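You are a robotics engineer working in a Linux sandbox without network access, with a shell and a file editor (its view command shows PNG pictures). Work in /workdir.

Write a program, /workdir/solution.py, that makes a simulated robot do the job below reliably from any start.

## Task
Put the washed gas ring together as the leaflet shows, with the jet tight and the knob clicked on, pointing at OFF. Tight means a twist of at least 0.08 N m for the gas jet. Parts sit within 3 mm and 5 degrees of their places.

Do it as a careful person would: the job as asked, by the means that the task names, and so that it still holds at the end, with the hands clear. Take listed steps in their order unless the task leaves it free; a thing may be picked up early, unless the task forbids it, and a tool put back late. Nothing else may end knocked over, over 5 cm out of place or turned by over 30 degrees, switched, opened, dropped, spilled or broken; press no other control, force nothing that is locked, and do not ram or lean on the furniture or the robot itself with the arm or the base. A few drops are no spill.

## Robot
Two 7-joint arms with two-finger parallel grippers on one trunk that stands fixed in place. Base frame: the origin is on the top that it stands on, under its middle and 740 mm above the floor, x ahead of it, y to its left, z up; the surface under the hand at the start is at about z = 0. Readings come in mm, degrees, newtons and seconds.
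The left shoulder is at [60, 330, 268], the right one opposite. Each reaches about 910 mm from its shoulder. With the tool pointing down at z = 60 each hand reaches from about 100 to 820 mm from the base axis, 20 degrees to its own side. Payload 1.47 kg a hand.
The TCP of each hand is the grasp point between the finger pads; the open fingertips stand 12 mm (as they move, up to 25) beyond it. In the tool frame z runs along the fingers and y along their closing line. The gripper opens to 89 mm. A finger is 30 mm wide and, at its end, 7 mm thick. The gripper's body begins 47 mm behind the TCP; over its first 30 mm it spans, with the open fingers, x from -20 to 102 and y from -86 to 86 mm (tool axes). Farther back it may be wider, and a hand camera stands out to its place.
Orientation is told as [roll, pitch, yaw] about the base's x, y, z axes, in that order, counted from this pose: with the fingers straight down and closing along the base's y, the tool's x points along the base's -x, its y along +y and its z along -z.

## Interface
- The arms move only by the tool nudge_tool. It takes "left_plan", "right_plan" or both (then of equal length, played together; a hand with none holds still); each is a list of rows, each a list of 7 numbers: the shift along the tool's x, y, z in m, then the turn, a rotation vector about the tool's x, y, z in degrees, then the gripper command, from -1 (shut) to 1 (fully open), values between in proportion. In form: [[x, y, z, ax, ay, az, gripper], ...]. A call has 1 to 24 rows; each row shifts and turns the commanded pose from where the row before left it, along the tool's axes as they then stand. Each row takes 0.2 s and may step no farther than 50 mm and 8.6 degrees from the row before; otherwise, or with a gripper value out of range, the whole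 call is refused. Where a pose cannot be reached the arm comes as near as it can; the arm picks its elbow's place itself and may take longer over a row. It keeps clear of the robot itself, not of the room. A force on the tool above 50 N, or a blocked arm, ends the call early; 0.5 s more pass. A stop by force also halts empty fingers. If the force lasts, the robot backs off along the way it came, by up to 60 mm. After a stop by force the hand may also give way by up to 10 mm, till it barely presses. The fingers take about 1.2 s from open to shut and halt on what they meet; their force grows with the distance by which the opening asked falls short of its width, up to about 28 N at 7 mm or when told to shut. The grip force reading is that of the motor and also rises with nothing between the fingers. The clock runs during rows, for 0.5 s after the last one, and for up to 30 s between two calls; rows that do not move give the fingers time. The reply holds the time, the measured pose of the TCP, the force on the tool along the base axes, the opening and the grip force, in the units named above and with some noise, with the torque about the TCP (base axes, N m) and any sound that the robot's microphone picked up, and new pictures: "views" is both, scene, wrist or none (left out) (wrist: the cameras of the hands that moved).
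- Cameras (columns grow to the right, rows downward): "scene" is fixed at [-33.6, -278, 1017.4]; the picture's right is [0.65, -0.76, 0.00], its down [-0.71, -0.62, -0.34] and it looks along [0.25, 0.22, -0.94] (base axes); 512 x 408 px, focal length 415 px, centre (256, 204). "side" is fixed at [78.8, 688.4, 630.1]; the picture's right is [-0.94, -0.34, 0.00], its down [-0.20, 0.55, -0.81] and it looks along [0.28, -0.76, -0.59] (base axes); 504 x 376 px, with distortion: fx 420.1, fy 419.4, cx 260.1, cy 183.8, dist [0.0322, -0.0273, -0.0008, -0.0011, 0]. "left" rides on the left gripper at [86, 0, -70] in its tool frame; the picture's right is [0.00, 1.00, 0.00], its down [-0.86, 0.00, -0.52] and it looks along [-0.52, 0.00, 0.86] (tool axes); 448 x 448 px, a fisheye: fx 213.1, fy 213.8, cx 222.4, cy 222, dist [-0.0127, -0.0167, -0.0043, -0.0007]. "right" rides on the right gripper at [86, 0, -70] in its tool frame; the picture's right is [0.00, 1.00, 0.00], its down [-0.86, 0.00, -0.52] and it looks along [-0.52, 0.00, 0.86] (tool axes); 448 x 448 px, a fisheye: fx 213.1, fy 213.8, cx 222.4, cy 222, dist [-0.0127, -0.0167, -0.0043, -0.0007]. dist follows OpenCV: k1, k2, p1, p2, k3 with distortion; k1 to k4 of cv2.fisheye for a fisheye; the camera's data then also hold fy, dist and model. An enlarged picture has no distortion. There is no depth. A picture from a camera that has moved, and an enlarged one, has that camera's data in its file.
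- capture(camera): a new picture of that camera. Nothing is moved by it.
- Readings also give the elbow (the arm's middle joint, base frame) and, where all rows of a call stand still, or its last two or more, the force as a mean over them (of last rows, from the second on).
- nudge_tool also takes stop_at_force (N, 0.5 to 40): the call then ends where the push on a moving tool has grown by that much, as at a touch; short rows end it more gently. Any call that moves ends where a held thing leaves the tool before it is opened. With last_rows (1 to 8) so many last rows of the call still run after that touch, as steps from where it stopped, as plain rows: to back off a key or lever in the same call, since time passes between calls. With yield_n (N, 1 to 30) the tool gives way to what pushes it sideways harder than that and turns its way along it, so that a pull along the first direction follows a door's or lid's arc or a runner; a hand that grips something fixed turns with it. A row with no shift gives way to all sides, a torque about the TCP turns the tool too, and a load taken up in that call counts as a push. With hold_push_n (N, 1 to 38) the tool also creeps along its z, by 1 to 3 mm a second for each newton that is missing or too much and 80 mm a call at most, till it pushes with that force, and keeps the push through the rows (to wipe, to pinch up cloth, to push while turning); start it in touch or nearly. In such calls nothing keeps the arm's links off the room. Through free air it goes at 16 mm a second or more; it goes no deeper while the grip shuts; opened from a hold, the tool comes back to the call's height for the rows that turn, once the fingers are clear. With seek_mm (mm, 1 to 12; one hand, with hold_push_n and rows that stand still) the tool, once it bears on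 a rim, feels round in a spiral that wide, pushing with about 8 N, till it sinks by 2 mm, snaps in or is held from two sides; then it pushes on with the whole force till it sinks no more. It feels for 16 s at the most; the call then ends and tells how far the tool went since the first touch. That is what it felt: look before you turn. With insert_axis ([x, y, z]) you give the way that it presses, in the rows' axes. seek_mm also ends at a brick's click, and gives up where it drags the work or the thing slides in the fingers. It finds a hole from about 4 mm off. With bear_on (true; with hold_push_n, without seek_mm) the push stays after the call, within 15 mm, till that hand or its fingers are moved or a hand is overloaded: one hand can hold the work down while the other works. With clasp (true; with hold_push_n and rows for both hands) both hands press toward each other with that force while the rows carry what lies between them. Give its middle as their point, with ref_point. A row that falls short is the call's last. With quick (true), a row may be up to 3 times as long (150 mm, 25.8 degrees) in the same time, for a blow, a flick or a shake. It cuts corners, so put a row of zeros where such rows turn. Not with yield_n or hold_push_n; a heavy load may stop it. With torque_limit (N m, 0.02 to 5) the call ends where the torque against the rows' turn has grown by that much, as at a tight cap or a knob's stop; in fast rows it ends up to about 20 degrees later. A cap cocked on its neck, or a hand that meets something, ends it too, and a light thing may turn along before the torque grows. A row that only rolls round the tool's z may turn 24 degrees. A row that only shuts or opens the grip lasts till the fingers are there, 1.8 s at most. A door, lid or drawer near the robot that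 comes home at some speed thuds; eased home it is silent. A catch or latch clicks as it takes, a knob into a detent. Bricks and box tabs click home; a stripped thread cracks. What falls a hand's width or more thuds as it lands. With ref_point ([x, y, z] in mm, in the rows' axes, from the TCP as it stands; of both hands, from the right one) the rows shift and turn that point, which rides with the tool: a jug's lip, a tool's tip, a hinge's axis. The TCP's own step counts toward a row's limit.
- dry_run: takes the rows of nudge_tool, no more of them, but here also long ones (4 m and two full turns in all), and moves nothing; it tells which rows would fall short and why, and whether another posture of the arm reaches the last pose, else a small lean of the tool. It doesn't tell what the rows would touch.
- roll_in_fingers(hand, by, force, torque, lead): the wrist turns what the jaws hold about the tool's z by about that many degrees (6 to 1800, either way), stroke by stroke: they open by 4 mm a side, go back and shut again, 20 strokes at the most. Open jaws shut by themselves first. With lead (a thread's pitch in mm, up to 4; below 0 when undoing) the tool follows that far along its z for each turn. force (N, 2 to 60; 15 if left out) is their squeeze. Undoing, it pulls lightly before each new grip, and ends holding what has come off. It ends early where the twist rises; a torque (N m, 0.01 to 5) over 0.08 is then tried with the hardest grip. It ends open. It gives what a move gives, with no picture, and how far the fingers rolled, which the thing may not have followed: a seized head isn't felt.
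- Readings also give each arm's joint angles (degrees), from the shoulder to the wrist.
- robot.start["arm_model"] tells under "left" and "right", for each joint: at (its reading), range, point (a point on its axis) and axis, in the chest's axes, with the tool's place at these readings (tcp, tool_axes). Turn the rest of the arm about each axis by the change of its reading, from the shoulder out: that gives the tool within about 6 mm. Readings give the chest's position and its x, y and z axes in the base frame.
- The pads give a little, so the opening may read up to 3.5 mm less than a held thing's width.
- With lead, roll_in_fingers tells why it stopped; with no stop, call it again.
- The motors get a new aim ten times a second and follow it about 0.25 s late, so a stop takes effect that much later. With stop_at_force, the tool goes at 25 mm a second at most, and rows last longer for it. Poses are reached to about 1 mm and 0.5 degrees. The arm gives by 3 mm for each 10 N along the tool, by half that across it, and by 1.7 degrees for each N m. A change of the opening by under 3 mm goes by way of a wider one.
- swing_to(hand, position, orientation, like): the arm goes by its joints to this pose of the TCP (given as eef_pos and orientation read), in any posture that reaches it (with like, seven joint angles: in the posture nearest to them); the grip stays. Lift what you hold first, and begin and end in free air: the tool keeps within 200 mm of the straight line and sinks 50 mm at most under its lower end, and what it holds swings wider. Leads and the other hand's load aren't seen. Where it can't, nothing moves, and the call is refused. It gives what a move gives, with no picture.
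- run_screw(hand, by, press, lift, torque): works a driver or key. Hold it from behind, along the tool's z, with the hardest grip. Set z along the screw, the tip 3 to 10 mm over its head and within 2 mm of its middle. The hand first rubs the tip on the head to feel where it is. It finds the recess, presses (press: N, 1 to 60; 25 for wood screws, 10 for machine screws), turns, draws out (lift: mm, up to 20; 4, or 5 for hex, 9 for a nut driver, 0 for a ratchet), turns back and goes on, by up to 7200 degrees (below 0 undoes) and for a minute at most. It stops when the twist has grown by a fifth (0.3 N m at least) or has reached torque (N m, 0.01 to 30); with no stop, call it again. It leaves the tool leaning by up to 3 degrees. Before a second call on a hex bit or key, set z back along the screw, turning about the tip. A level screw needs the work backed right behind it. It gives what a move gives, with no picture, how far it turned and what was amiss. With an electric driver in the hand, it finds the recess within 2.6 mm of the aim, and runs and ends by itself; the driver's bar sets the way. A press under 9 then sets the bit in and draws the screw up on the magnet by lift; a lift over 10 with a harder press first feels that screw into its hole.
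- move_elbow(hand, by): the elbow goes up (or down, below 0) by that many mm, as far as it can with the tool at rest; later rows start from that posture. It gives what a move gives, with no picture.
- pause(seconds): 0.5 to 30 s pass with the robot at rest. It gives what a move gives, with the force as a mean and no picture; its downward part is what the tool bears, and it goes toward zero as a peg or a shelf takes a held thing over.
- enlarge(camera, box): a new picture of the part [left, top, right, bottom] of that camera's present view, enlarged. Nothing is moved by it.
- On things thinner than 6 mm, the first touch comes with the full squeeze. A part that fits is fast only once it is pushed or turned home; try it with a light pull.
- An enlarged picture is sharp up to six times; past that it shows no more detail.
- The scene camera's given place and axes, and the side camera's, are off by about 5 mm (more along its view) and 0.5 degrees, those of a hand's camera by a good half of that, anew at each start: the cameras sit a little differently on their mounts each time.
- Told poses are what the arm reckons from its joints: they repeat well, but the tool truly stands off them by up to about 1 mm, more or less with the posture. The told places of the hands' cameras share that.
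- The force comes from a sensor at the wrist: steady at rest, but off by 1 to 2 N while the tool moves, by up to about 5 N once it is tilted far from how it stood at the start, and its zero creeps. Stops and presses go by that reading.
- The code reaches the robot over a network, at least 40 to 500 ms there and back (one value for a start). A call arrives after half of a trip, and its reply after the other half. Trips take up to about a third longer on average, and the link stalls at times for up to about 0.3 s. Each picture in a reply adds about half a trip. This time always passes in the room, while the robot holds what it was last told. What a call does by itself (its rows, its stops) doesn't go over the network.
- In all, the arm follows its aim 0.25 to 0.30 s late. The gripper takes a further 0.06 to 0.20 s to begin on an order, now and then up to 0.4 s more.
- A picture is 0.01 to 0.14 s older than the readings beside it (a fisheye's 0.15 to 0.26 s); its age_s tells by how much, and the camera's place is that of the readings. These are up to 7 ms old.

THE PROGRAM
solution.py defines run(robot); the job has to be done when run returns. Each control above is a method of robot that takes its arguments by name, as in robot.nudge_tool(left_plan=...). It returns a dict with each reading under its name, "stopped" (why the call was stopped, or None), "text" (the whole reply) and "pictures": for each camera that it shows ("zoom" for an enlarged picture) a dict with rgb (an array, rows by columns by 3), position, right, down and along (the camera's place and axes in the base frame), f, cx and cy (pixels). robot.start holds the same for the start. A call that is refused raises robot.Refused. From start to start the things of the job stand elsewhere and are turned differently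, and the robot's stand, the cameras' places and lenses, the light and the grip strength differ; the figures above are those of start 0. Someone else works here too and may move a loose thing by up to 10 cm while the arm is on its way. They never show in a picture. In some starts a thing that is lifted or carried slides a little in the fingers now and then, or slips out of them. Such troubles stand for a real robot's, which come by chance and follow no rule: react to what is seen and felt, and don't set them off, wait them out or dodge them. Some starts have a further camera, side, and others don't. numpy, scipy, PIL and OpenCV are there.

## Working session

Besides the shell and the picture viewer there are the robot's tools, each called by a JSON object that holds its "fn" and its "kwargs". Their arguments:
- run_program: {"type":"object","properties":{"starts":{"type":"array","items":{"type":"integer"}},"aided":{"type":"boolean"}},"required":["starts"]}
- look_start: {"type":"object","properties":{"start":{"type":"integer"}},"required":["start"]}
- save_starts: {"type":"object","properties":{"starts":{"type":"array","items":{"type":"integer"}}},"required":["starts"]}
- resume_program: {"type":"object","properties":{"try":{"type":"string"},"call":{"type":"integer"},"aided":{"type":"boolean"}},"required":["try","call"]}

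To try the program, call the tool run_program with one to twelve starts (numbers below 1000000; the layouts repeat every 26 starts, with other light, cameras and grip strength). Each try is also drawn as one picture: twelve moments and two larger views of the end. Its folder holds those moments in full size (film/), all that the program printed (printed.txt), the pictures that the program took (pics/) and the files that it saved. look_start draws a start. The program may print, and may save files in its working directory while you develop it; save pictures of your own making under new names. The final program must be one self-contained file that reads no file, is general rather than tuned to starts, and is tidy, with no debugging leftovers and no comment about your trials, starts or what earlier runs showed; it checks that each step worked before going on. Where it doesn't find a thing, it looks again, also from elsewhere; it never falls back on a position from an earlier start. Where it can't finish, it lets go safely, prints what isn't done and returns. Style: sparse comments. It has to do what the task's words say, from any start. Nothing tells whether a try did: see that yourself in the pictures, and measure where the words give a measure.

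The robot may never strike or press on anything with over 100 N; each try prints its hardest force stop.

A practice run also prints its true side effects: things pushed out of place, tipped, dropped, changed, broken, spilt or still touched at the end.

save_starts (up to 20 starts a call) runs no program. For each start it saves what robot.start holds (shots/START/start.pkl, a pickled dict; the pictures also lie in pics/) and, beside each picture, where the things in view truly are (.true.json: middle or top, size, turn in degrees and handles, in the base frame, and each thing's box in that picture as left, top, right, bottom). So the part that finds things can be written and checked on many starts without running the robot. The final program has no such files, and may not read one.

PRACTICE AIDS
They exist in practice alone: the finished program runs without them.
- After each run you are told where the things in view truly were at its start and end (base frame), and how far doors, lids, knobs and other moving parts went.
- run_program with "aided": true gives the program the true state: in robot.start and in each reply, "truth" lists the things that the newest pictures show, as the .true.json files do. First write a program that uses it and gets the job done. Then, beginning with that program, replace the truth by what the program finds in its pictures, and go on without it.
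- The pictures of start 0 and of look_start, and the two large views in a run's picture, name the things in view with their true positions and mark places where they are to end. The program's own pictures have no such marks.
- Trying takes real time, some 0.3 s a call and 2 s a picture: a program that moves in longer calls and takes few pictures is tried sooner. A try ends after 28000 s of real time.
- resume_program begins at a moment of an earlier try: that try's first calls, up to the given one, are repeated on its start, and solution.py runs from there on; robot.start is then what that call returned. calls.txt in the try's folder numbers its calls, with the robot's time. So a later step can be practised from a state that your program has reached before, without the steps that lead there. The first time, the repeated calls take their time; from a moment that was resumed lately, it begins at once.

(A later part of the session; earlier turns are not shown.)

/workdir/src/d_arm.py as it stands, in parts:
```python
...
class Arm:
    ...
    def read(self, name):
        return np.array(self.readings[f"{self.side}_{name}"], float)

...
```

```bash
cd /workdir && awk '/> fit_part gas jet/{p=1} p' runs/048_start352/log.txt | grep -v "aim:\|choose\|move_elbow\|dry_run\|recognise\|hand_views =" | sed 's/  */ /g' | cut -c1-170 | head -50; grep -c "leant" runs/048*/log.txt; grep -h "TROUBLE" runs/048*/log.txt | grep -v "bring_out\|352" | cut -c1-140 | sort | uniq -c | head -30; python3 - <<'E'
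import glob,re
for f in sorted(glob.glob('/workdir/runs/048*/log.txt')):
    print(f.split('/')[-2],min(int(m) for m in re.findall(r' E (\d+)',open(f).read())),end='; ')
E
```

```text
[ 53 122.3] > fit_part gas jet
[ 53 122.3] > search .
[ 53 122.3] < search = None
[ 54 123.8] > take gas jet[55.78 94.1 0. 0. 0. -0. ] .
[ 56 123.8] nudge_tool r 14 [55.3 93.9 82.6] [ 0. 0.1 149.9] F [-0.3 -0.2 -0.3] T [ 0.02 -0.06 0.01] w 34.0 E 553 | 
[ 57 127.7] FIT sight gas jet score 0.81 n 126 change(tool) [-1.52 2.48 0.11 0. -0. 0. ] in body [-308.09 118.52 -0.12 0. 0. -0.15]
[ 57 127.7] FIT sight gas jet score 0.80 n 126 change(tool) [-0.84 2.51 -1. 0. 0. 0. ] in body [-308.59 118.8 -1. 0. 0. -0.15]
[ 57 127.7] FIT sight gas jet score 0.78 n 126 change(tool) [-2.14 2.45 1.17 0. 0. -0. ] in body [-307.54 118.21 0.83 0. 0. -0.15]
[ 57 127.7] FIT sight gas jet score 0.81 n 126 change(tool) [-0.31 -0.11 0.21 0. -0. 0. ] in body [-308.14 118.55 -0.21 0. 0. -0.15]
[ 59 127.7] nudge_tool r 3 {'stop_at_force': 10} [53.4 92.8 48.1] [ 0. 0.1 149.9] F [-0.3 -0.3 0.2] T [ 0.05 -0.04 0.01] w 34.0 E 544 | 
[ 60 131.1] FIT sight gas jet score 0.22 n 127 change(tool) [-0.48 -3.55 -0.45 -0. -0. -0. ] in body [-306.65 121.79 0.45 0. 0. -0.15]
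[ 60 131.1] FIT sight gas jet score 0.21 n 127 change(tool) [ 0.14 -0.99 0.42 0. -0. 0. ] in body [-308.83 120.12 -2.42 0. 0. -0.15]
[ 60 131.1] FIT sight gas jet score 0.23 n 127 change(tool) [ 0.68 -0.32 0.08 -0. -0. -0. ] in body [-305.85 117.56 1.93 0. 0. -0.15]
[ 60 131.1] ! TROUBLE in take the gas jet is not where it was
[ 60 131.1] > back_off gas jet[53.29 92.68 -0. 0. -0. -0. ] False
[ 61 131.1] nudge_tool r 2 [52.9 92.7 78.5] [ 0. 0.1 149.9] F [-0.4 -0.2 0.2] T [ 0.03 -0.07 0. ] w 34.0 E 553 | 
[ 62 133.8] < back_off gas jet[53.29 92.68 -0. 0. -0. -0. ] = None
[ 62 133.8] > search ['gas jet']
[ 62 133.8] > hand_views [53.29 92.68]
[ 64 133.8] nudge_tool r 19 [123.3 132.9 249.8] [ 0. -0.1 -149.9] F [-0.2 0.2 -0.1] T [-0.03 -0.03 0.01] w 88.4 E 561 | 
[ 65 138.6] spot gas jet [(0.7, [-28.0, 97.0, 0.0, 0.0]), (0.37, [-18.0, 100.0, 0.0, -0.0])]
[ 67 140.3] nudge_tool r 24 [ 402.7 -552. 318. ] [ 0.1 0. 95.1] F [-0.2 0.1 -0.3] T [-0.01 -0.04 0. ] w 88.4 E 564 | 
[ 68 146.8] nudge_tool r 13 [ 26. -717.7 339.5] [-0.1 -0.2 33.6] F [-0.1 -0.1 -0.5] T [ 0.01 -0.02 0. ] w 88.4 E 545 | 
[ 75 150.9] spot gas jet [(0.91, [-25.0, 99.0, 0.0, 0.0])]
[ 75 150.9] spot gas jet [(0.84, [-25.0, 99.0, 0.0, 0.0]), (0.32, [-29.0, 102.0, 0.0, 0.0])]
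[ 75 150.9] spot gas jet [(0.39, [492.0, -89.0, 0.0, 0.0])]
[ 75 150.9] spot gas jet [(0.39, [492.0, -89.0, 0.0, 0.0]), (0.39, [613.0, -29.0, 0.0, 0.0])]
[ 75 150.9] > hand_views [ 61.62 -354.99]
[ 78 155.5] nudge_tool r 13 [ 61.7 -534.6 250.1] [ 0. 0. 90.1] F [-0.3 0.5 0.1] T [-0.06 -0.05 0. ] w 88.4 E 445 | 
[ 79 159.1] > hand_views [ 241.62 -354.99]
[ 81 159.1] nudge_tool r 13 [ 267.8 -369.7 250.2] [ 0.1 0. 149.8] F [-0.6 -0.2 0.3] T [ 0.02 -0.1 0.01] w 88.4 E 472 | 
[ 82 163.2] > hand_views [ 61.62 -134.99]
[ 84 163.2] nudge_tool r 13 [ 142. -135.4 250.2] [ -0.2 0. 179.9] F [-0.3 0.3 -0.1] T [-0.05 -0.06 0. ] w 88.4 E 399 | 
[ 85 167.2] > hand_views [ 241.62 -134.99]
[ 87 167.2] nudge_tool r 9 [ 268.1 -120.3 250.2] [ -0.1 -0.1 -149.9] F [-0.4 -0.4 0.1] T [ 0.06 -0.07 0. ] w 88.4 E 512 | 
[ 88 170.7] spot gas jet [(0.34, [76.0, -22.0, 0.0, 0.0])]
[ 88 170.7] > hand_views [ 421.62 -354.99]
[ 90 170.7] nudge_tool r 13 [ 451.4 -355.4 250. ] [ 0.1 -0.2 179.8] F [-0.6 0.3 -0.3] T [-0.04 -0.09 0. ] w 88.4 E 563 | 
[ 91 174.8] > hand_views [ 421.62 -134.99]
[ 93 174.8] nudge_tool r 11 [ 448. -119.9 250.3] [ 0.1 0.1 -150. ] F [-0.5 0.3 -0.3] T [-0.04 -0.07 0.01] w 88.4 E 564 | 
[ 94 178.6] spot gas jet [(0.4, [476.0, -88.0, 0.0, 0.0])]
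[ 94 178.6] > hand_views [61.62 85.01]
[ 97 178.6] nudge_tool r 16 [102.3 154.1 250.7] [ 0.1 -0.1 -120.3] F [-0.1 0.2 0.1] T [-0.02 -0.02 0. ] w 88.4 E 557 | 
[ 98 183.5] spot gas jet [(0.7, [-28.0, 96.0, 0.0, 0.0]), (0.33, [-20.0, 102.0, 0.0, 0.0])]
[ 98 183.5] > hand_views [241.62 85.01]
[100 183.5] nudge_tool r 9 [267.7 99.9 250.3] [ 0. -0.2 -150.2] F [-0.6 0.1 -0.2] T [-0.02 -0.1 0. ] w 88.4 E 560 | 
[101 186.8] spot gas jet [(0.29, [99.0, -21.0, 0.0, 0.0])]
[101 186.8] > hand_views [421.62 85.01]
[103 186.8] nudge_tool r 10 [452.3 84.3 249.5] [ -0.1 0. -179.9] F [-0.2 -0.1 0. ] T [ 0.02 -0.03 0. ] w 88.4 E 520 | 
[104 190.3] spot gas jet [(0.29, [254.0, 179.0, 0.0, 0.0])]
runs/048_start315/log.txt:0
runs/048_start332/log.txt:0
runs/048_start338/log.txt:0
runs/048_start342/log.txt:0
runs/048_start343/log.txt:0
runs/048_start344/log.txt:0
runs/048_start345/log.txt:0
runs/048_start348/log.txt:0
runs/048_start350/log.txt:0
runs/048_start352/log.txt:0
runs/048_start360/log.txt:0
runs/048_start363/log.txt:0
      1 [ 38   86.0] ! TROUBLE in take the spill dish is not where it was
      1 [ 60  131.1] ! TROUBLE in take the gas jet is not where it was
      1 [ 88  259.2] ! TROUBLE in take the mixing tube is not where it was
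      1 [113  201.5] ! TROUBLE in search cannot find the gas jet
      1 [113  283.6] ! TROUBLE in take the right arm was stopped (stopped in row 2 (right hand): the held thing left the tool; the commanded pose is
      1 [115  323.9] ! TROUBLE in insert the right arm was stopped (stopped in row 11 (right hand): the held thing left the tool; the commanded pose
      1 [166  270.6] ! TROUBLE in search cannot find the gas jet
      1 [210  495.9] ! TROUBLE in take the flame ring is not where it was
      1 [217  450.0] ! TROUBLE in insert the right arm was stopped (stopped in row 11 (right hand): the held thing left the tool; the commanded pose
      1 [261  492.5] ! TROUBLE in insert the right arm was stopped (stopped in row 19 (right hand): the held thing left the tool; the commanded pose
      1 [278  550.6] ! TROUBLE in set_down the right arm was stopped (stopped in row 13 (right hand): the held thing left the tool; the commanded po
      1 [442  807.5] ! TROUBLE in set_down the right arm was stopped (stopped in row 14 (right hand): the held thing left the tool; the commanded po
048_start315 442; 048_start332 428; 048_start338 422; 048_start342 433; 048_start343 323; 048_start344 364; 048_start345 412; 048_start348 342; 048_start350 381; 048_start352 243; 048_start360 427; 048_start363 339; 
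```

View /workdir/runs/048_start352/film.png

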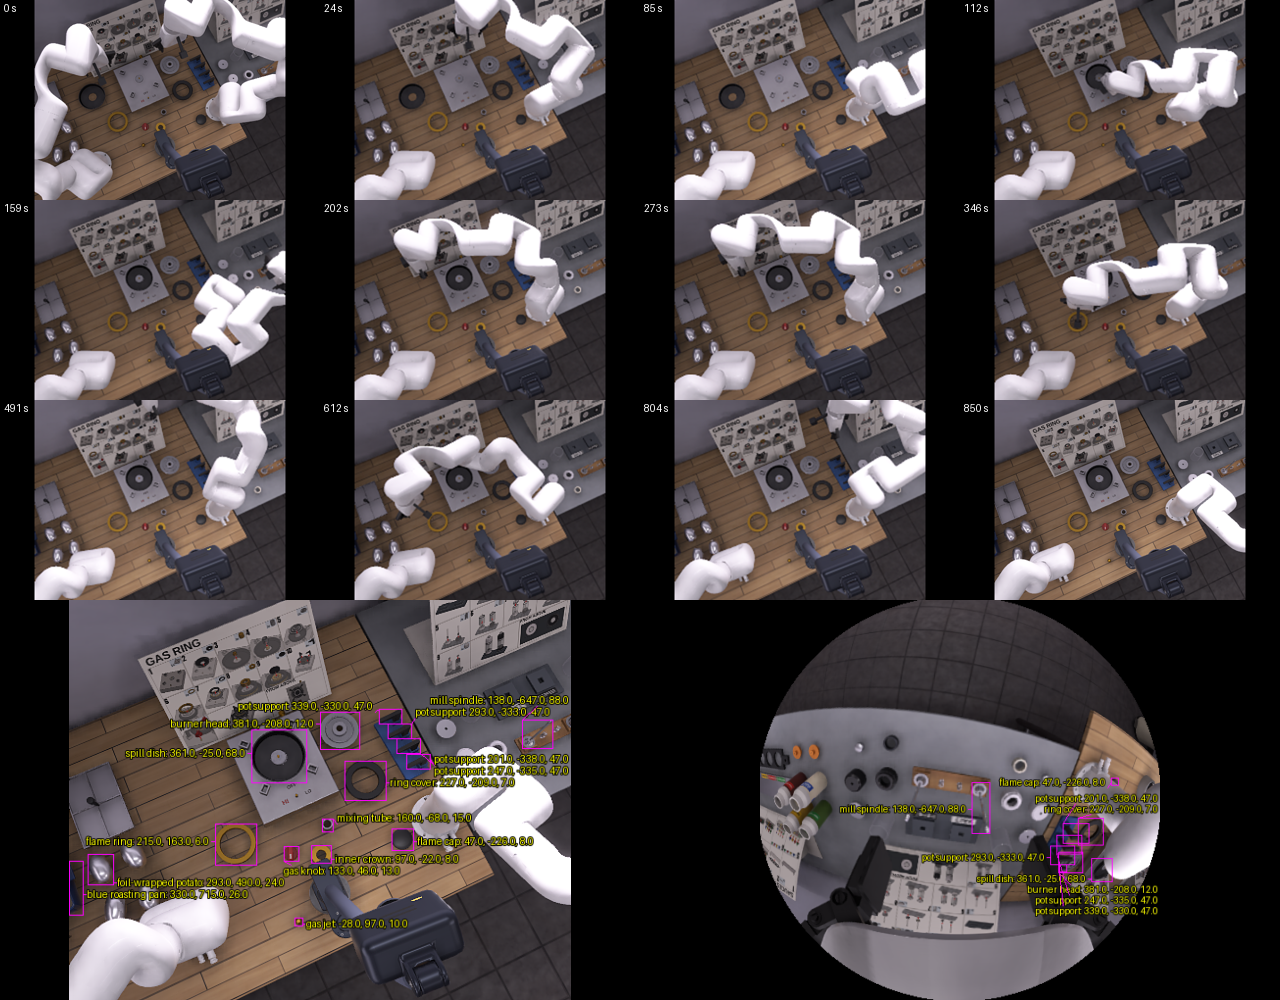

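```bash
cd /workdir; wc -l src/*.py; cat src/e_job.py
```

```text
  166 src/a_geometry.py
  127 src/b_shapes.py
  338 src/c_vision.py
  274 src/d_arm.py
  746 src/e_job.py
 1651 total


# ---------------------------------------------------------------- grips

# The fingers close along y on `width`, and open by `gap` on each side. A grip with a y takes a round part by its wall.
Grip = namedtuple("Grip", "x y z width gap roll turns")
ROUND = range(0, 360, 15)
GRIPS = {  # for fitting a part; z is the height of the fingertips
    DISH: Grip(0, 63.1, 7, 6, 7, -16, ROUND),
    JET: Grip(0, 0, 3, 17.6, 8, 0, ROUND),
    TUBE: Grip(0, 0, 8, 28, 8, 0, ROUND),
    HEAD: Grip(0, 0, 14.5, 40, 3.5, 0, ROUND),
    RING: Grip(0, 43.9, 7, 16, 6, 0, ROUND),
    COVER: Grip(0, 42.7, 4.5, 22.6, 5, 0, ROUND),
    CROWN: Grip(0, 0, 10.5, 50, 6, 0, ROUND),
    CAP: Grip(0, 0, 6.5, 54, 6, 0, ROUND),
    SUPPORT: Grip(8, 0, 50, 10, 8, 0, (0, 180)),
    KNOB: Grip(0, 0, 13.5, 11.6, 8, 0, (0, 180)),
}
PINCHES = {  # for moving a part, however it lies; z is the height of the middle of the touch
    DISH: [Grip(0, 64.9, 13, 6, 7, -16, ROUND)],
    JET: [Grip(0, 0, z, 17.6, 6, 0, ROUND) for z in (7.5, 11)],
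    TUBE: [Grip(0, 0, z, 28, 6, 0, ROUND) for z in (13, 22)],
    HEAD: [Grip(0, 0, z, 40, 3.5, 0, ROUND) for z in (19.5, 3)],
    RING: [Grip(0, 44.5, 6, 15, 6, 0, ROUND)],
    COVER: [Grip(0, 43.5, 8.5, 21.5, 6, 0, ROUND)],
    CROWN: [Grip(0, 0, 8, 50, 5, 0, ROUND)],
    CAP: [Grip(0, 0, 10.4, 54, 5, 0, ROUND)],
    KNOB: [Grip(0, 0, 5.3, 36, 5, 0, ROUND), Grip(0, 0, 19.5, 11.6, 6, 0, (0, 180))],
    SUPPORT: [Grip(23, 0, 66, 62, 5, 0, (90, 270)), Grip(0, 0, 35, 70, 5, 90, (0, 180)),
              *[Grip(0, 0, z, 16, 5, 0, (90, 270)) for z in (14, 36)],
              *[Grip(x, 0, z, 10, 6, 0, (0, 180)) for x, z in ((8, 60), (0, 25), (35, 65))]],
}
LEANS = [(0, 0), (5, 10), (15, 0), (17, 7), (17, 12), (25, 0), (35, 0), (45, 0), (52, 1.5), (58, 3.5)]
# From a tilt up to this, a part that is let go falls upright.
RIGHTS_ITSELF = {DISH: 60, JET: 25, TUBE: 20, HEAD: 75, RING: 75, COVER: 75, CROWN: 55, CAP: 75, KNOB: 45, SUPPORT: 3}


def grip_frames(grip):
    for yaw, flip in product(grip.turns, (0, 180) if grip.y else (0,)):
        yield shift(grip.x) @ turn(z=yaw) @ shift(0, grip.y, grip.z) @ turn(x=grip.roll) @ turn(z=flip)


def fingers(grip, lean=0.0, back=0.0):
    """The tool's pose in a frame whose floor the lowest corner of the fingertips touches."""
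    corner = 15.5 * np.sin(np.radians(abs(lean)))
    tips = shift(np.sign(lean) * (back - corner), 0, corner) @ turn(y=lean)
    return tips @ shift(z=tip_depth(grip.width)) @ DOWN


def opening(grip):
    return grip.width + 2 * grip.gap


def drawn_back(tool, by):
    """The tool raised as steeply as it can be with its pads staying in their planes."""
    way = np.array([0, 0, 1]) - tool[2, 1] * tool[:3, 1]
    return shift(*by * way / np.linalg.norm(way)) @ tool


def insertable(grasp):
    """Whether a support that is held like this can be stood in a socket."""
    return lowest(hand_shape(20, True), grasp) > 21 and tilt(grasp @ DOWN) < 50


def laid_down(part, grip, grasp):
    """The pose on the table, as near to upright as the hand allows, of a part that is held like this."""
    axis = np.r_[grasp[:2, 1], 0] / (np.linalg.norm(grasp[:2, 1]) + 1e-9)
    if part is SUPPORT:
        poses = [turn(x=90), turn(x=-90)]
    else:
        angles = [*range(0, RIGHTS_ITSELF[part] + 1, 5), *([90] if part in (JET, TUBE, CROWN, KNOB) else []), 180]
        poses = [turn(*axis * angle * side) for angle in angles for side in (1, -1)]
    for pose in poses:
        pose = shift(z=-lowest(part, pose)) @ pose
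        if tilt(pose @ grasp @ DOWN) < 72:
            gap = max(2 - lowest(hand_shape(opening(grip), True), pose @ grasp), 0)
            if gap < 4 + tilt(pose) / 10:
                return shift(z=gap) @ pose
    return None


def pinches(part, pose, outward):
    """(cost, grip, grasp) for the ways to take a part as it lies; those that let it be stood upright are cheapest."""
    up = np.r_[0.05 * outward[:2] / np.linalg.norm(outward[:2]), 1] @ pose[:3, :3]
    for grip in PINCHES[part]:
        for frame in grip_frames(grip):
            frame = turn(z=bearing(up)) @ frame if grip.turns is ROUND else frame
            x, slope, z = (pose @ frame)[2, :3]
            frame = frame @ turn(y=np.degrees(np.arctan2(x, z)))
            for depth, (lean, back), side in product((2.5, 4, 5.5, 7, 9), LEANS, (1, -1)) if abs(slope) < 0.8 else ():
                grasp = frame @ shift(z=-depth) @ fingers(grip, side * lean, back)
                shallow = (inverse(grasp) @ frame)[2, 3] > tip_depth(grip.width) + 0.2
                if shallow or (lean, side) == (0, -1) or lowest(hand_shape(opening(grip), True), pose @ grasp) < 0.8:
                    continue
                cost = (tilt(pose @ grasp @ DOWN) / 26) ** 2 + (6 / depth) ** 2 + 4 * abs(slope) + back / 8
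                if part is SUPPORT and insertable(grasp):
                    yield cost + (tilt(grasp @ DOWN) / 26) ** 2, grip, grasp
                elif (end := laid_down(part, grip, grasp)) is not None:
                    share = tilt(end) / RIGHTS_ITSELF[part]
                    cost += (tilt(end @ grasp @ DOWN) / 30) ** 2 + lowest(part, end) / 3
                    yield cost + (5 * share if share < 1.01 else 20 + tilt(end) / 8), grip, grasp


# ---------------------------------------------------------------- the job

# A part goes `depth` deep into its seat, is pressed on towards `beyond` past it, and is let go `short` of it.
Step = namedtuple("Step", "part seat depth short beyond", defaults=(0, 5))
LEAFLET = [
    Step(DISH, shift(z=58), 6),
    Step(JET, shift(z=64), 10, short=4),
    Step(TUBE, shift(z=64), 19),
    Step(HEAD, shift(z=74), 20),
    Step(RING, shift(z=87), 6),
    Step(COVER, shift(z=94.5), 5),
    Step(CROWN, shift(z=92), 6, short=3.8, beyond=-3.8),  # any lower, the opening fingers would lift the cover
    Step(CAP, shift(z=102), 6),
    *[Step(SUPPORT, socket @ SAG, 19) for socket in SOCKETS],
    Step(KNOB, SPINDLE @ shift(z=2), 12),
]
PERCHES = [shift(x, y, 17) @ turn(y=18) for x, y in grid([-12, -8], [16, 8], 8)]  # of a support on a socket's rim
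FLAT = (2, 2, 1, 0.01, 0.01, 2)
COLUMN = np.concatenate([Shape("column").circle(30, z).points / (30, 30, 1) for z in range(10, 340, 15)])
ARM_BASE = COLUMN * np.where(COLUMN[:, 2:] < 90, (86, 75, 1), (65, 65, 1))


def square(centre, half, z=0.0):
    return grid([-half, -half, z], [half, half, z], 2 * half) + (*centre[:2], 0)


def alike(a, b, within):
    return np.abs(untwist(inverse(a) @ b)).max() < within


class Thing:
    """A part and where it is; it moves with its parent, which is another thing or an arm."""

    def __init__(self, part, local=None, parent=None):
        self.part, self.local, self.parent = part, local, parent
        self.lost, self.fallen, self.grip = parent is None, False, None

    @property
    def pose(self):
        if self.parent is None:
            return self.local
        return None if self.parent.pose is None else self.parent.pose @ self.local

    def put(self, pose, parent=None):
        self.local, self.parent = pose if parent is None else inverse(parent.pose) @ pose, parent
        self.lost = False

    def drop(self):
        """From now on it may lie anywhere and any way up."""
        self.put(self.pose)
        self.lost = self.fallen = True

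    @property
    def points(self):
        return carry(self.pose, self.part.hull)

    @property
    def middle(self):
        return carry(self.pose, self.part.middle)


class Job:
    def __init__(self, robot):
        readings = dict(robot.start)
        self.robot = robot
        self.arms = [Arm(robot, side, readings) for side in ("right", "left")]
        self.body, self.holder = Thing(BODY), Thing(HOLDER)
        self.things = [self.body, self.holder, *[Thing(SUPPORT, slot @ SAG, self.holder) for slot in SLOTS]]
        self.things += [Thing(step.part) for step in LEAFLET if step.part is not SUPPORT]
        self.done, self.bare, self.tried = [], [], []
        self.scene_fix = np.eye(4)

    # -------- the room

    def others(self, thing):
        return [other for other in self.things if other is not thing and other.pose is not None]

    def known(self, thing):
        """(shape, pose) pairs of all that stands on the table but this thing."""
        return [(other.part, other.pose) for other in self.others(thing)] + [(STAND, self.body.pose)]

    def terrain(self, thing):
        return np.concatenate([carry(pose, shape.hull) for shape, pose in self.known(thing)])

    def obstacles(self, thing):
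        bases = [ARM_BASE + (*arm.shoulder[:2], 0) for arm in self.arms]
        return np.concatenate([self.terrain(thing), *bases, COLUMN * (30, 30, 1), carry(self.body.pose, FENCE.hull)])

    def is_free(self, thing, pose):
        """Whether the thing could stand there: ahead of the robot's post, off the gas ring and in no other thing."""
        x, y = (inverse(self.body.pose) @ pose)[:2, 3]
        return pose[0, 3] > -20 and not (-142 < x < 98 and abs(y) < 102) and self.could_rest(thing, pose)

    def could_rest(self, thing, pose, gap=4):
        """Whether the thing would lie on something, or within the gap of it, and in nothing."""
        def sunk(z):
            points = carry(shift(z=z) @ pose, thing.part.hull)
            inside = [other.part.solid(carry(inverse(other.pose), points)) for other in others]
            return np.any([points[:, 2] < 0, *inside], 0).mean()

        others = [other for other in self.others(thing) if other.parent is not thing]
        return sunk(2.5) < 0.08 and any(sunk(-z) > 0 for z in range(0, gap + 1, 2))

    def berths(self, thing, parent):
        """The empty seats in the holder or the body that the thing could stand in, if it is a support."""
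        seats = SOCKETS if parent is self.body else [slot @ turn(z=yaw) for slot, yaw in product(SLOTS, (0, 180))]
        taken = [other.local for other in self.others(thing) if other.parent is parent and other.part is SUPPORT]
        return [seat @ SAG for seat in seats if thing.part is SUPPORT and all(apart(seat, pose) > 20 for pose in taken)]

    def height(self):
        """The TCP's height at which the hand and its load pass over everything."""
        top, hang = 85, 35
        for thing in self.others(None):
            if thing.parent is self.arm:
                hang = max(hang, self.arm.pose[2, 3] - thing.points[:, 2].min())
            else:
                top = max(top, thing.points[:, 2].max())
        return top + hang + 15

    def bring(self, thing, goal):
        """Carries the held thing low, so that it doesn't fall far if it slips."""
        arm = self.arm
        way = arm.low_route(goal, carry(thing.local, thing.part.hull), self.terrain(thing))
        arm.travel(goal, self.height(), way if arm.can_follow(way) else None)

    def choose(self, options, points):
        """The answer of the cheapest (cost, tool, opening, answer) that is clear of the points and in reach."""
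        arm, roomy, refused = self.arm, [], []
        options = [(cost + arm.effort(tool), tool, *rest) for cost, tool, *rest in options]
        for cost, tool, width, answer in sorted(options, key=lambda option: option[0]):
            if np.isfinite(cost) and len(roomy) < 150:
                hand = hand_shape(width, True)
                room = clearance(hand, [drawn_back(tool, by) for by in (0, 12, 30, 60)], points)
                if room > 0.2 and lowest(hand, tool) > 0.5:
                    roomy.append((cost + 8 / room + 3 * sum(alike(tool, old, 20) for old in self.tried), tool, answer))
        for _, tool, answer in sorted(roomy, key=lambda option: option[0]):
            if len(refused) < 25 and not any(alike(tool, bad, 6) for bad in refused):
                if arm.can_follow([*arm.route(drawn_back(tool, 55), self.height()), tool]):
                    return answer
                refused.append(tool)
        return None

    # -------- looking

    def view(self, thing, margin):
        points = thing.points
        view = self.arm.look(np.concatenate([points + offset for offset in square((0, 0), margin)]))
        view.hiding += [(other.part, other.pose) for other in self.others(thing) if apart(other.pose, thing.pose) < 220]
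        return view

    def scene_views(self):
        for arm in self.arms:
            arm.park()
        whole = View(self.robot.capture(camera="scene")["pictures"]["scene"])
        if self.body.pose is None:
            return [(whole, (400, 0), 500)]
        whole.pose, views = self.scene_fix @ whole.pose, []
        for centre in grid([-250, -265], [40, 265], 300) + self.body.pose[:2, 3]:
            views.append((View(enlarged(self.robot, "scene", whole, square(centre, 190)), whole.pose), centre, 230))
        return views

    def hand_views(self, centre, count=1, half=150, z=0.0):
        """Views of what lies round the centre from a hand's camera, each from another side."""
        views = []
        for arm in self.arms:
            aims = [(back / 60, shift(*centre[:2], 250) @ turn(z=yaw) @ shift(-back) @ DOWN)
                    for yaw in range(0, 360, 30) for back in (30, 80, 130, 180)]
            aims = [(cost + arm.effort(aim), aim) for cost, aim in aims
                    if np.hypot(*aim[:2, 3]) > 170 and arm.polar(aim)[0] > 200 and 40 < aim[0, 3] < 560]
            for cost, aim in sorted(aims, key=lambda item: item[0]):
                if np.isfinite(cost) and all(apart(aim @ arm.lens, view.pose) > 140 for view in views):
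                    if arm is not self.arm or arm.parked:
                        self.use(arm)
                    with suppress(OutOfReach):
                        if arm.can_follow(arm.route(aim, 250)):
                            arm.asked = FULL_OPENING
                            arm.travel(aim, 250)
                            views.append(arm.look(square(centre, half, z)))
                if len(views) == count:
                    return views
            if len(views) > 1:
                break
        return views

    def places(self, near):
        """Places to look from that cover the bench, the nearest first."""
        middle = (400, -100) if self.body.pose is None else self.body.pose[:2, 3]
        return sorted(grid([-300, -330], [60, 330], 220) + middle, key=lambda place: np.linalg.norm(place - near[:2]))

    def recognise(self, thing, views):
        """Takes the best sighting on the table as the thing's place."""
        part, sure = thing.part, 0.43 if thing in (self.body, self.holder) else 0.5
        if thing is self.holder:
            part = make_holder([other.local for other in self.things if other.parent is thing])
        fits = [found for view, centre, radius in views for found in spot(view, part, centre, radius)]
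        for pose, score, *_ in sorted(fits, key=lambda found: -found.score):
< truncated lines 309-444 >
...d (not part.spin or abs(bearing(off[:2, 0])) < 4.5)
        return low and straight and np.hypot(*off[:2, 3]) < 2.8

    def is_seated(self, thing, step):
        part, seat = thing.part, self.body.pose @ step.seat
        thing.put(seat if part.spin else seat @ turn(z=bearing(thing.pose[:2, 0])), self.body)
        view = self.view(thing, 10)
        found = fit([view], part, thing.pose, (1, 1, 2, 2, 2, 3), 4)
        marked = part is not KNOB or alike(turned_to_mark(view, found.pose), found.pose, 15)
        return found.score > 0.4 and marked and self.fits_seat(part, found.pose, step)

    # -------- handling

    def take(self, thing, ways):
        """Picks the thing up in one of the (cost, grip, grasp) ways; False if this arm can't."""
        arm = self.arm
        for _ in range(3):
            was = thing.pose
            own = thing.points if thing.fallen else np.zeros((0, 3))
            way = self.choose([(cost, was @ grasp, opening(grip), (grip, grasp)) for cost, grip, grasp in ways],
                              np.r_[self.obstacles(thing), own])
            if way is None:
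                return False
            thing.grip, grasp = way
            arm.asked = opening(thing.grip)
            arm.travel(drawn_back(was @ grasp, 55), self.height())
            self.sight(thing, 20)
            goal = thing.pose @ grasp
            if alike(was, thing.pose, 6) and np.isfinite(arm.strain(goal)) and arm.can_follow([goal]):
                break
        else:
            return False
        self.tried.append(goal)
        clear = min(thing.points[:, 2].max() - lowest(hand_shape(arm.asked), goal) + 5, 40)
        arm.follow([drawn_back(goal, by) for by in (55, clear)], stop_at_force=10)
        self.sight(thing)
        goal = thing.pose @ grasp
        arm.follow([drawn_back(goal, clear)])
        if arm.feel(goal, 8, 2.5) or not alike(arm.pose, goal, 2.5) and arm.feel(goal, 8, 45):
            raise Trouble(f"the fingers met something over the {thing.part.name}")
        arm.grip(0)
        if not max(thing.grip.width - 5, 2) < arm.width < thing.grip.width + 2.5:
            raise Trouble(f"the fingers missed the {thing.part.name}")
        if thing.parent is None and not thing.fallen:
            self.bare.append(thing.pose)
        lift = 30 if thing.parent else 10
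        thing.put(thing.pose, arm)
        arm.follow([shift(z=lift) @ arm.aim], 10)
        if not self.inspect_load(thing):
            raise Trouble(f"the {thing.part.name} sits badly in the fingers")
        return True

    def release(self, thing, parent):
        arm = self.arm
        arm.grip(thing.grip.width + min(2 * thing.grip.gap, 7))
        thing.put(thing.pose, parent)
        thing.fallen = False
        away = arm.aim @ shift(z=-70) if 30 < tilt(thing.pose) < 80 else shift(z=40) @ arm.aim
        arm.play(arm.rows([away], 15))

    def insert(self, thing, parent, seats, depth, short=0, beyond=5):
        """Lowers the held thing into one of the parent's (cost, seat) pairs."""
        arm = self.arm

        def goal(seat, above):
            return shift(z=above) @ parent.pose @ seat @ inverse(thing.local)

        def stuck():
            return thing.pose[2, 3] > (parent.pose @ seat)[2, 3] + short + 1.5

        options = [(cost, goal(seat, short + 3), thing.grip.width + 6, seat) for cost, seat in seats]
        seat = self.choose(options, self.obstacles(thing))
        if seat is None:
            raise OutOfReach(f"the arm cannot bring the {thing.part.name} to its place")
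        self.bring(thing, goal(seat, depth + 12))
        for _ in range(3):
            self.sight(parent, 5 if parent is self.body else 20)
            if not self.inspect_load(thing):
                break
            arm.follow([goal(seat, depth + 12)])
            if not arm.feel(goal(seat, depth + 3), 8):
                arm.feel(goal(seat, -beyond), 8, 1.0)
            if stuck() and self.inspect_load(thing) and stuck():
                arm.push(12, seek_mm=3)
                if beyond < 0:
                    arm.rise(max(goal(seat, short)[2, 3] - arm.aim[2, 3], 0))
            if not self.holds(thing):
                break
            if not stuck() or self.inspect_load(thing) and not stuck():
                return
            arm.follow([shift(z=goal(seat, depth + 12)[2, 3] - arm.aim[2, 3]) @ arm.aim], 10)
        raise Trouble(f"the {thing.part.name} does not go into its place")

    def tighten(self, thing):
        """Screws down the jet that stands on the stud; a grip that is high or askew is first taken anew."""
        arm, grip = self.arm, GRIPS[JET]
        thing.put(self.body.pose @ shift(z=66), self.body)
        for _ in range(4):
            place = arm.polar(thing.pose @ shift(z=grip.z) @ fingers(grip))
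            goal = arm.unpolar([*place[:3], arm.polar(arm.pose)[3], 0, 0])
            if not alike(arm.pose, goal, 3.5) or arm.width < 5:
                arm.grip(opening(grip))
                arm.travel(goal, self.height())
            stopped = arm.note(self.robot.roll_in_fingers(hand=arm.side, by=1800, force=15, torque=0.15, lead=1.0))
            if stopped and "torque" in stopped:
                return
        raise Trouble("the gas jet does not tighten")

    def click_on(self):
        if not self.arm.heard:
            self.arm.push(25)

    def finish(self, thing, step):
        """Makes a thing fast that is in its seat, lets go of it and checks it."""
        if thing.part is JET:
            self.tighten(thing)
        if thing.part is KNOB:
            self.click_on()
        self.release(thing, self.body)
        if not self.is_seated(thing, step):
            raise Trouble(f"the {thing.part.name} does not sit right")

    def free_spots(self, thing, margin):
        """(cost, pose) pairs of bare spots on the table where the main hand can take the thing from above."""
        tree, spots = cKDTree(self.obstacles(thing)[:, :2]), []
        known = [shift(*pose[:2, 3]) for pose in self.bare]
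        for k, pose in enumerate(known + [self.body.pose @ shift(*p) for p in grid([-270, -280], [40, 280], 20)]):
            room = tree.query(pose[:2, 3])[0] - thing.part.size
            if room > 15 and 270 < self.arms[0].polar(pose)[0] < 600 and np.hypot(*pose[:2, 3]) > 220:
                cost = apart(pose, thing.pose) / 300 + margin / min(room, 70) + (k >= len(known))
                spots.append((cost, shift(*pose[:2, 3])))
        picked = []
        for cost, pose in sorted(spots, key=lambda spot: spot[0]):
            if len(picked) < 8 and all(apart(pose, other) > 50 for _, other in picked):
                picked.append((cost, pose))
        return picked

    def hindrance(self, pose, points):
        """What it would cost the main hand to take a lying thing, leaning towards its top."""
        tool = shift(*pose[:2, 3], 15) @ turn(z=bearing(-pose[:2, 2])) @ turn(y=-55) @ shift(z=20) @ DOWN
        return min(self.arms[0].strain(tool), 10) + 10 * (clearance(hand_shape(60, True), [tool], points) < 5)

    def set_down(self, thing):
        """Puts the held thing, upright if the grip allows, where the main hand can take it from above."""
        arm, holder, part, grasp = self.arm, self.holder, thing.part, inverse(thing.local)
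        if part is SUPPORT and insertable(grasp) and (not holder.lost or self.recognise(holder, self.scene_views())):
            seats = [(-seat[1, 0] / 2 - self.arms[0].polar(holder.pose @ seat)[0] / 25, seat)
                     for seat in self.berths(thing, holder)]
            with suppress(OutOfReach):
                self.insert(thing, holder, seats, 20)
                return self.release(thing, holder)
        rest, points, options = laid_down(part, thing.grip, grasp), self.obstacles(thing), []
        if rest is None:
            rest = shift(z=-min(lowest(part, thing.pose), lowest(hand_shape(arm.width), arm.pose) - 2)) @ thing.pose
        rest = shift(*-carry(rest, part.middle)[:2]) @ rest
        lying = RIGHTS_ITSELF[part] + 1 < tilt(rest) < 120
        for (cost, place), yaw in product(self.free_spots(thing, 60 + 3 * tilt(rest)), range(0, 360, 20)):
            pose = place @ turn(z=yaw) @ rest
            cost += abs(wrap(arm.polar(pose @ grasp)[3] - arm.wound)) / 200
            cost += self.hindrance(pose, points) if lying else 0
            options.append((cost, pose @ grasp, thing.grip.width + 7, pose))
        pose = self.choose(options, points)
        if pose is not None:
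            self.bring(thing, shift(z=10) @ pose @ grasp)
        self.lower(thing, self.inspect_load(thing))

    def lower(self, thing, seen=False):
        """Lets the held thing down onto what lies under it."""
        arm = self.arm
        hand = hand_shape(thing.grip.width + 7, True)
        above = min(lowest(thing.part, thing.pose) + 4, lowest(hand, arm.pose) - 1)
        arm.feel(shift(z=-above) @ arm.aim, 5, 1.0 if above < 20 else 2.0)
        self.release(thing, None)
        if seen and tilt(thing.pose) < 6 and thing.pose[2, 3] < 3:
            thing.put(level(thing.pose, 0))
        else:
            thing.drop()
        arm.ease()

    def rake(self, thing):
        """Drags a hemmed-in thing into the open with the shut fingertips on its top; False if this arm can't."""
        arm, points, own, options = self.arm, self.obstacles(thing), thing.points, []
        walls = cKDTree(points[points[:, 2] > own[:, 2].min() + 4, :2])
        top = min(own[own[:, 2] > own[:, 2].max() - 1], key=lambda point: np.linalg.norm(point - thing.middle))
        for yaw, ahead, side in product(ROUND, (-6, 0, 6, 11), (0, 180)):
            way = turn(z=yaw)[:3, 0]
            tool = shift(*top + ahead * way) @ turn(z=yaw + side) @ shift(z=tip_depth(0)) @ DOWN
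            if clearance(hand_shape(0), [shift(*25 * way) @ tool], points) > 0:
                options.append((ahead / 4 - walls.query((thing.middle + 12 * way)[:2])[0], tool, 0, (tool, way)))
        if (chosen := self.choose(options, points)) is None:
            return False
        tool, way = chosen
        arm.asked = 0
        arm.travel(shift(z=55) @ tool, self.height())
        thing.drop()
        if not arm.feel(shift(z=2) @ tool, 8):
            arm.push(4)
            arm.play(arm.rows([shift(*25 * way) @ arm.aim], 3), hold_push_n=4)
        arm.rise(55, 10)
        return True

    def bring_out(self, thing):
        """Moves a thing that the main hand can't take for fitting, with another grip or with the other hand."""
        for arm in self.arms:
            self.use(arm)
            if self.take(thing, list(pinches(thing.part, thing.pose, thing.middle - arm.shoulder))):
                return self.set_down(thing)
        for arm in self.arms if thing.parent is None else ():
            self.use(arm)
            if self.rake(thing):
                return None
        raise Trouble(f"cannot reach the {thing.part.name}")

    def back_off(self, thing, again):
        """Clears the hand after a trouble, unless it holds the thing."""
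        arm = self.arm
        if not self.holds(thing):
            if again or thing.parent in (arm, self.body):
                thing.drop()
            (thing.parent or thing).lost = True
            if thing.grip and arm.width < opening(thing.grip) - 1:
                arm.grip(max(arm.width + 6, opening(thing.grip)))
        arm.play(arm.rows([drawn_back(arm.aim, 30)], 15))
        arm.ease()

    def fitting_ways(self, thing, step):
        """(cost, grip, grasp) for the ways to take the thing for its seat."""
        grip, seat, ways = GRIPS[step.part], self.body.pose @ step.seat, []
        for k, frame in enumerate(grip_frames(grip)):
            grasp = frame @ fingers(grip)
            cost = self.arms[0].strain(seat @ grasp) + 3.5 * k * (step.part is SUPPORT) if step.part.spin else 0
            if tilt(thing.pose) < 40:
                ways.append((cost + tilt(thing.pose @ grasp @ DOWN) / 10, grip, grasp))
        return ways

    def attempt(self, thing, step):
        """Fits the thing, or brings it one move nearer to that; tells whether it is fitted."""
        if self.holds(thing):
            self.set_down(thing)
        elif thing.parent is self.arm:
            thing.drop()
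        self.search([other for other in self.things if other.lost and not other.fallen])
        if thing.lost:
            self.trace(thing)
        self.use(self.arms[0])
        if thing.part is JET and np.linalg.norm(thing.pose[:3, 3] - carry(self.body.pose, (0, 0, 66))) < 4:
            self.finish(thing, step)
        elif thing.part is not KNOB and self.fits_seat(thing.part, thing.pose, step):
            thing.put(thing.pose, self.body)
        elif self.take(thing, self.fitting_ways(thing, step)):
            self.arm.heard.clear()
            seats = [(0, step.seat @ turn(z=yaw)) for yaw in ((0,) if thing.part.spin else ROUND)]
            self.insert(thing, self.body, seats, *step[2:])
            self.finish(thing, step)
        else:
            self.bring_out(thing)
        return thing.parent is self.body

    def fit_part(self, step):
        spare = [thing for thing in self.things if thing.part is step.part and thing not in self.done]
        thing, troubles = max(spare, key=lambda thing: self.arms[0].polar(thing.pose)[0]), []
        self.tried.clear()
        if thing.parent is self.holder and len(spare) == len(SLOTS):
            self.holder.lost = True
        for _ in range(15):
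            try:
                if self.attempt(thing, step):
                    return self.done.append(thing)
            except Trouble as trouble:
                self.back_off(thing, str(trouble) in troubles)
                troubles.append(str(trouble))
        raise Hopeless(troubles[-1] if troubles else f"cannot stand the {step.part.name} upright")

    def take_stock(self):
        """Finds the body, makes the arm that is nearer to it the main one, and finds the loose things."""
        self.body.lost = True
        self.search([self.body])
        self.arms.sort(key=lambda arm: np.linalg.norm(arm.shoulder[:2] - self.body.pose[:2, 3]))
        self.use(self.arms[0])
        self.search([thing for thing in self.things if thing.lost])

    def work(self):
        try:
            self.take_stock()
        except Trouble:
            self.take_stock()
        for step in LEAFLET:
            self.fit_part(step)

    def leave(self):
        for thing in self.things:
            if self.holds(thing):
                try:
                    self.set_down(thing)
                except Trouble:
                    self.lower(thing)
        for arm in self.arms:
            with suppress(Trouble):
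                arm.park()


def run(robot):
    job = Job(robot)
    try:
        job.work()
    except Exception as trouble:
        print(f"Stopped: {trouble}. Not fitted:", ", ".join(step.part.name for step in LEAFLET[len(job.done):]))
    else:
        print("The gas ring is together.")
    job.leave()
```

```bash
cd /workdir; sed -n 300,450p src/e_job.py
```

```text
        fits = [found for view, centre, radius in views for found in spot(view, part, centre, radius)]
        for pose, score, *_ in sorted(fits, key=lambda found: -found.score):
            if score > sure and (thing is self.body or self.is_free(thing, pose)):
                thing.put(pose)
                return True
        return False

    def search(self, things):
        """Looks for upright things where they were, from the scene camera, and then from place to place."""
        were = [thing.pose[:2, 3] for thing in things if thing.pose is not None]
        for place in [*were, None, *self.places(self.arms[0].shoulder)]:
            if not things:
                return
            views = self.scene_views() if place is None else [(view, place, 200) for view in self.hand_views(place)]
            things = [thing for thing in things if not self.recognise(thing, views)]
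        if things:
            raise Trouble("cannot find the " + " or the ".join(thing.part.name for thing in things))

    def survey(self, thing, centre, radius):
        """Views of a place from three sides, and the (evidence, pose) pairs for the thing lying there."""
        views = self.hand_views(centre, 3, min(radius + thing.part.size, 150), centre[2])
        for view in views:
            view.hiding += self.known(thing)
        return views, rummage(views, thing.part, centre, radius, self.terrain(thing)) if len(views) > 1 else []

    def make_out(self, thing, likely):
        """Takes a close look for a fallen thing near a pose, and notes its own pose if it is there."""
        views, found = self.survey(thing, carry(likely, thing.part.middle), 30)
        berths = [(parent, parent.pose @ seat) for parent in (self.holder, self.body)
                  for seat in self.berths(thing, parent) if apart(parent.pose @ seat, likely) < 80]
        guesses = [likely, *[pose for _, pose in found[:5] + berths]]
        guesses += [berth @ perch for parent, berth in berths if parent is self.body for perch in PERCHES]
        for pose in settle(views, thing.part, guesses) if found else ():
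            for parent, berth in berths:
                if alike(pose, berth, 10):
                    thing.put(berth, parent)
                    thing.fallen = False
                    return True
            if self.could_rest(thing, pose):
                thing.fallen = tilt(pose) > 3 or pose[2, 3] > 2
                thing.put(pose if thing.fallen else level(pose, 0))
                return True
        return False

    def trace(self, thing):
        """Finds a fallen thing: where it was, round about, and then all over the bench."""
        last, tried = thing.pose, []

        def found_at(pose):
            middle = carry(pose, thing.part.middle)
            if any(np.linalg.norm(middle - old) < 25 for old in tried):
                return False
            tried.append(middle)
            return self.make_out(thing, pose)

        if self.could_rest(thing, last, 15) and found_at(last):
            return
        for place in [thing.middle[:2], *self.places(thing.middle)]:
            likely = [pose for evidence, pose in self.survey(thing, np.r_[place, 0], 200)[1][:4] if evidence > 2.8]
            if any(map(found_at, [*likely[:2], last, *likely[2:]])):
                return
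        raise Hopeless(f"cannot find the {thing.part.name}")

    def use(self, arm):
        """Gives the bench to this arm; the first time, its camera is calibrated on the body."""
        for other in self.arms:
            if other is not arm:
                other.park()
        self.arm = arm
        arm.ease()
        if not arm.calibrated and not self.body.lost:
            self.calibrate()

    def calibrate(self):
        arm, views = self.arm, []
        arm.asked = FULL_OPENING
        for k, wrist in enumerate((50, 115, 180, 245, 310)[::1 if arm.wound < 180 else -1]):
            place = arm.polar(self.body.pose @ shift(-20, 45 * (-1) ** k, max(170, self.height())))
            arm.travel(arm.unpolar([min(place[0], 620), *place[1:3], wrist, 0, 0]), place[2])
            views.append(arm.look(carry(self.body.pose, square((-20, 0), 100, 58))))
            views[-1].hiding += [(other.part, other.pose) for other in self.done]
        rough = [pose for _, pose in find(views[0], BODY, self.body.pose[:2, 3], 80, most=2)]
        starts = [pose @ shift(z=z) @ turn(z=a) for pose, z, a in product(rough, range(-12, 13, 4), range(-2, 3))]
        fits = [fit(views[:1], BODY, pose, (4, 4, 3, 0.5, 0.5, 1), 8) for pose in starts]
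        first = max(fits, key=lambda found: found.score, default=Fit(self.body.pose, 0, []))
        fits = [fit([view], BODY, level(first.pose), (5, 5, 2, 0.5, 0.5, 1), 14) for view in views]
        fits = [found for found in fits if found.score > max(0.45, 0.8 * first.score)]
        if len(fits) < 3:
            raise Trouble("cannot make out the gas ring's body")
        correction, pose = calibrate(fits, level(first.pose, 0))
        arm.lens, arm.calibrated = arm.lens @ correction, True
        self.scene_fix = shift(*(pose - self.body.pose)[:2, 3]) @ self.scene_fix
        self.body.put(pose)
        arm.ease()

    def sight(self, thing, doubt=5):
        """Refines the place of a thing that is under the hand; its height stays as it is known."""
        view, freedom = self.view(thing, doubt + 3), (0.7, 0.7, 0.7, 1, 1, 1) if thing.fallen else FLAT
        ray = thing.middle - view.pose[:3, 3]
        ray /= ray[2]
        fits = [fit([view], thing.part, shift(*ray * z) @ thing.pose, freedom, 5) for z in (0, -2, 2)]
        if doubt > 5 and not thing.fallen:
            turns = bearing(thing.pose[:2, 0]) + (np.arange(-6, 7, 3) if len(thing.part.turns) > 1 else np.zeros(1))
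            for _, pose in find(view, thing.part, thing.pose[:2, 3], doubt, thing.pose[2, 3], turns, 1):
                pose = turned_to_mark(view, pose) if thing.part is KNOB else pose
                fits.append(fit([view], thing.part, pose @ inverse(level(thing.pose)) @ thing.pose, FLAT, 3))
        found = max(fits, key=lambda found: found.score)
        if found.score < 0.4:
            (thing.parent or thing).lost = True
            raise Trouble(f"the {thing.part.name} is not where it was")
        rise = (carry(found.pose, thing.part.middle) - thing.middle)[2]
        thing.put(shift(*ray * -rise) @ found.pose, thing.parent)

    def holds(self, thing):
        return thing.parent is self.arm and self.arm.width > max(thing.grip.width - 5, 2)

    def inspect_load(self, thing):
        """Measures how the thing sits in the fingers, where it may have slid or swung; False if it can't."""
        if not self.holds(thing):
            raise Trouble(f"the {thing.part.name} has slipped out of the fingers")
        view, pads = self.view(thing, 10), self.arm.pose @ shift(z=tip_depth(thing.grip.width) - 4)
        best, found = -np.inf, None
        for swing, drop in product((0, -7, 7, -15, 15, -25, 25), (0, 2, 4, 6, 8, 11, 14)):
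            if swing and found.score > 0.62:
                break
            start = pads @ turn(y=swing) @ inverse(pads) @ shift(z=-drop) @ thing.pose
            other = fit([view], thing.part, start, (2, 2, 1, 2, 2, 2), 4)
            rating = other.score - 0.02 * (drop > 0) - 0.007 * tilt(inverse(thing.pose) @ other.pose)
            if rating > best:
                best, found = rating, other
        if found.score > 0.36:
            thing.put(found.pose, self.arm)
        return found.score > 0.36

    def fits_seat(self, part, pose, step):
        off = inverse(self.body.pose @ step.seat) @ pose
        low = off[2, 3] < (1.6 if part in (JET, KNOB) else 2.8)
        straight = tilt(off) < 4 and (not part.spin or abs(bearing(off[:2, 0])) < 4.5)
        return low and straight and np.hypot(*off[:2, 3]) < 2.8

    def is_seated(self, thing, step):
        part, seat = thing.part, self.body.pose @ step.seat
        thing.put(seat if part.spin else seat @ turn(z=bearing(thing.pose[:2, 0])), self.body)
        view = self.view(thing, 10)
        found = fit([view], part, thing.pose, (1, 1, 2, 2, 2, 3), 4)
        marked = part is not KNOB or alike(turned_to_mark(view, found.pose), found.pose, 15)
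        return found.score > 0.4 and marked and self.fits_seat(part, found.pose, step)

    # -------- handling

    def take(self, thing, ways):
```

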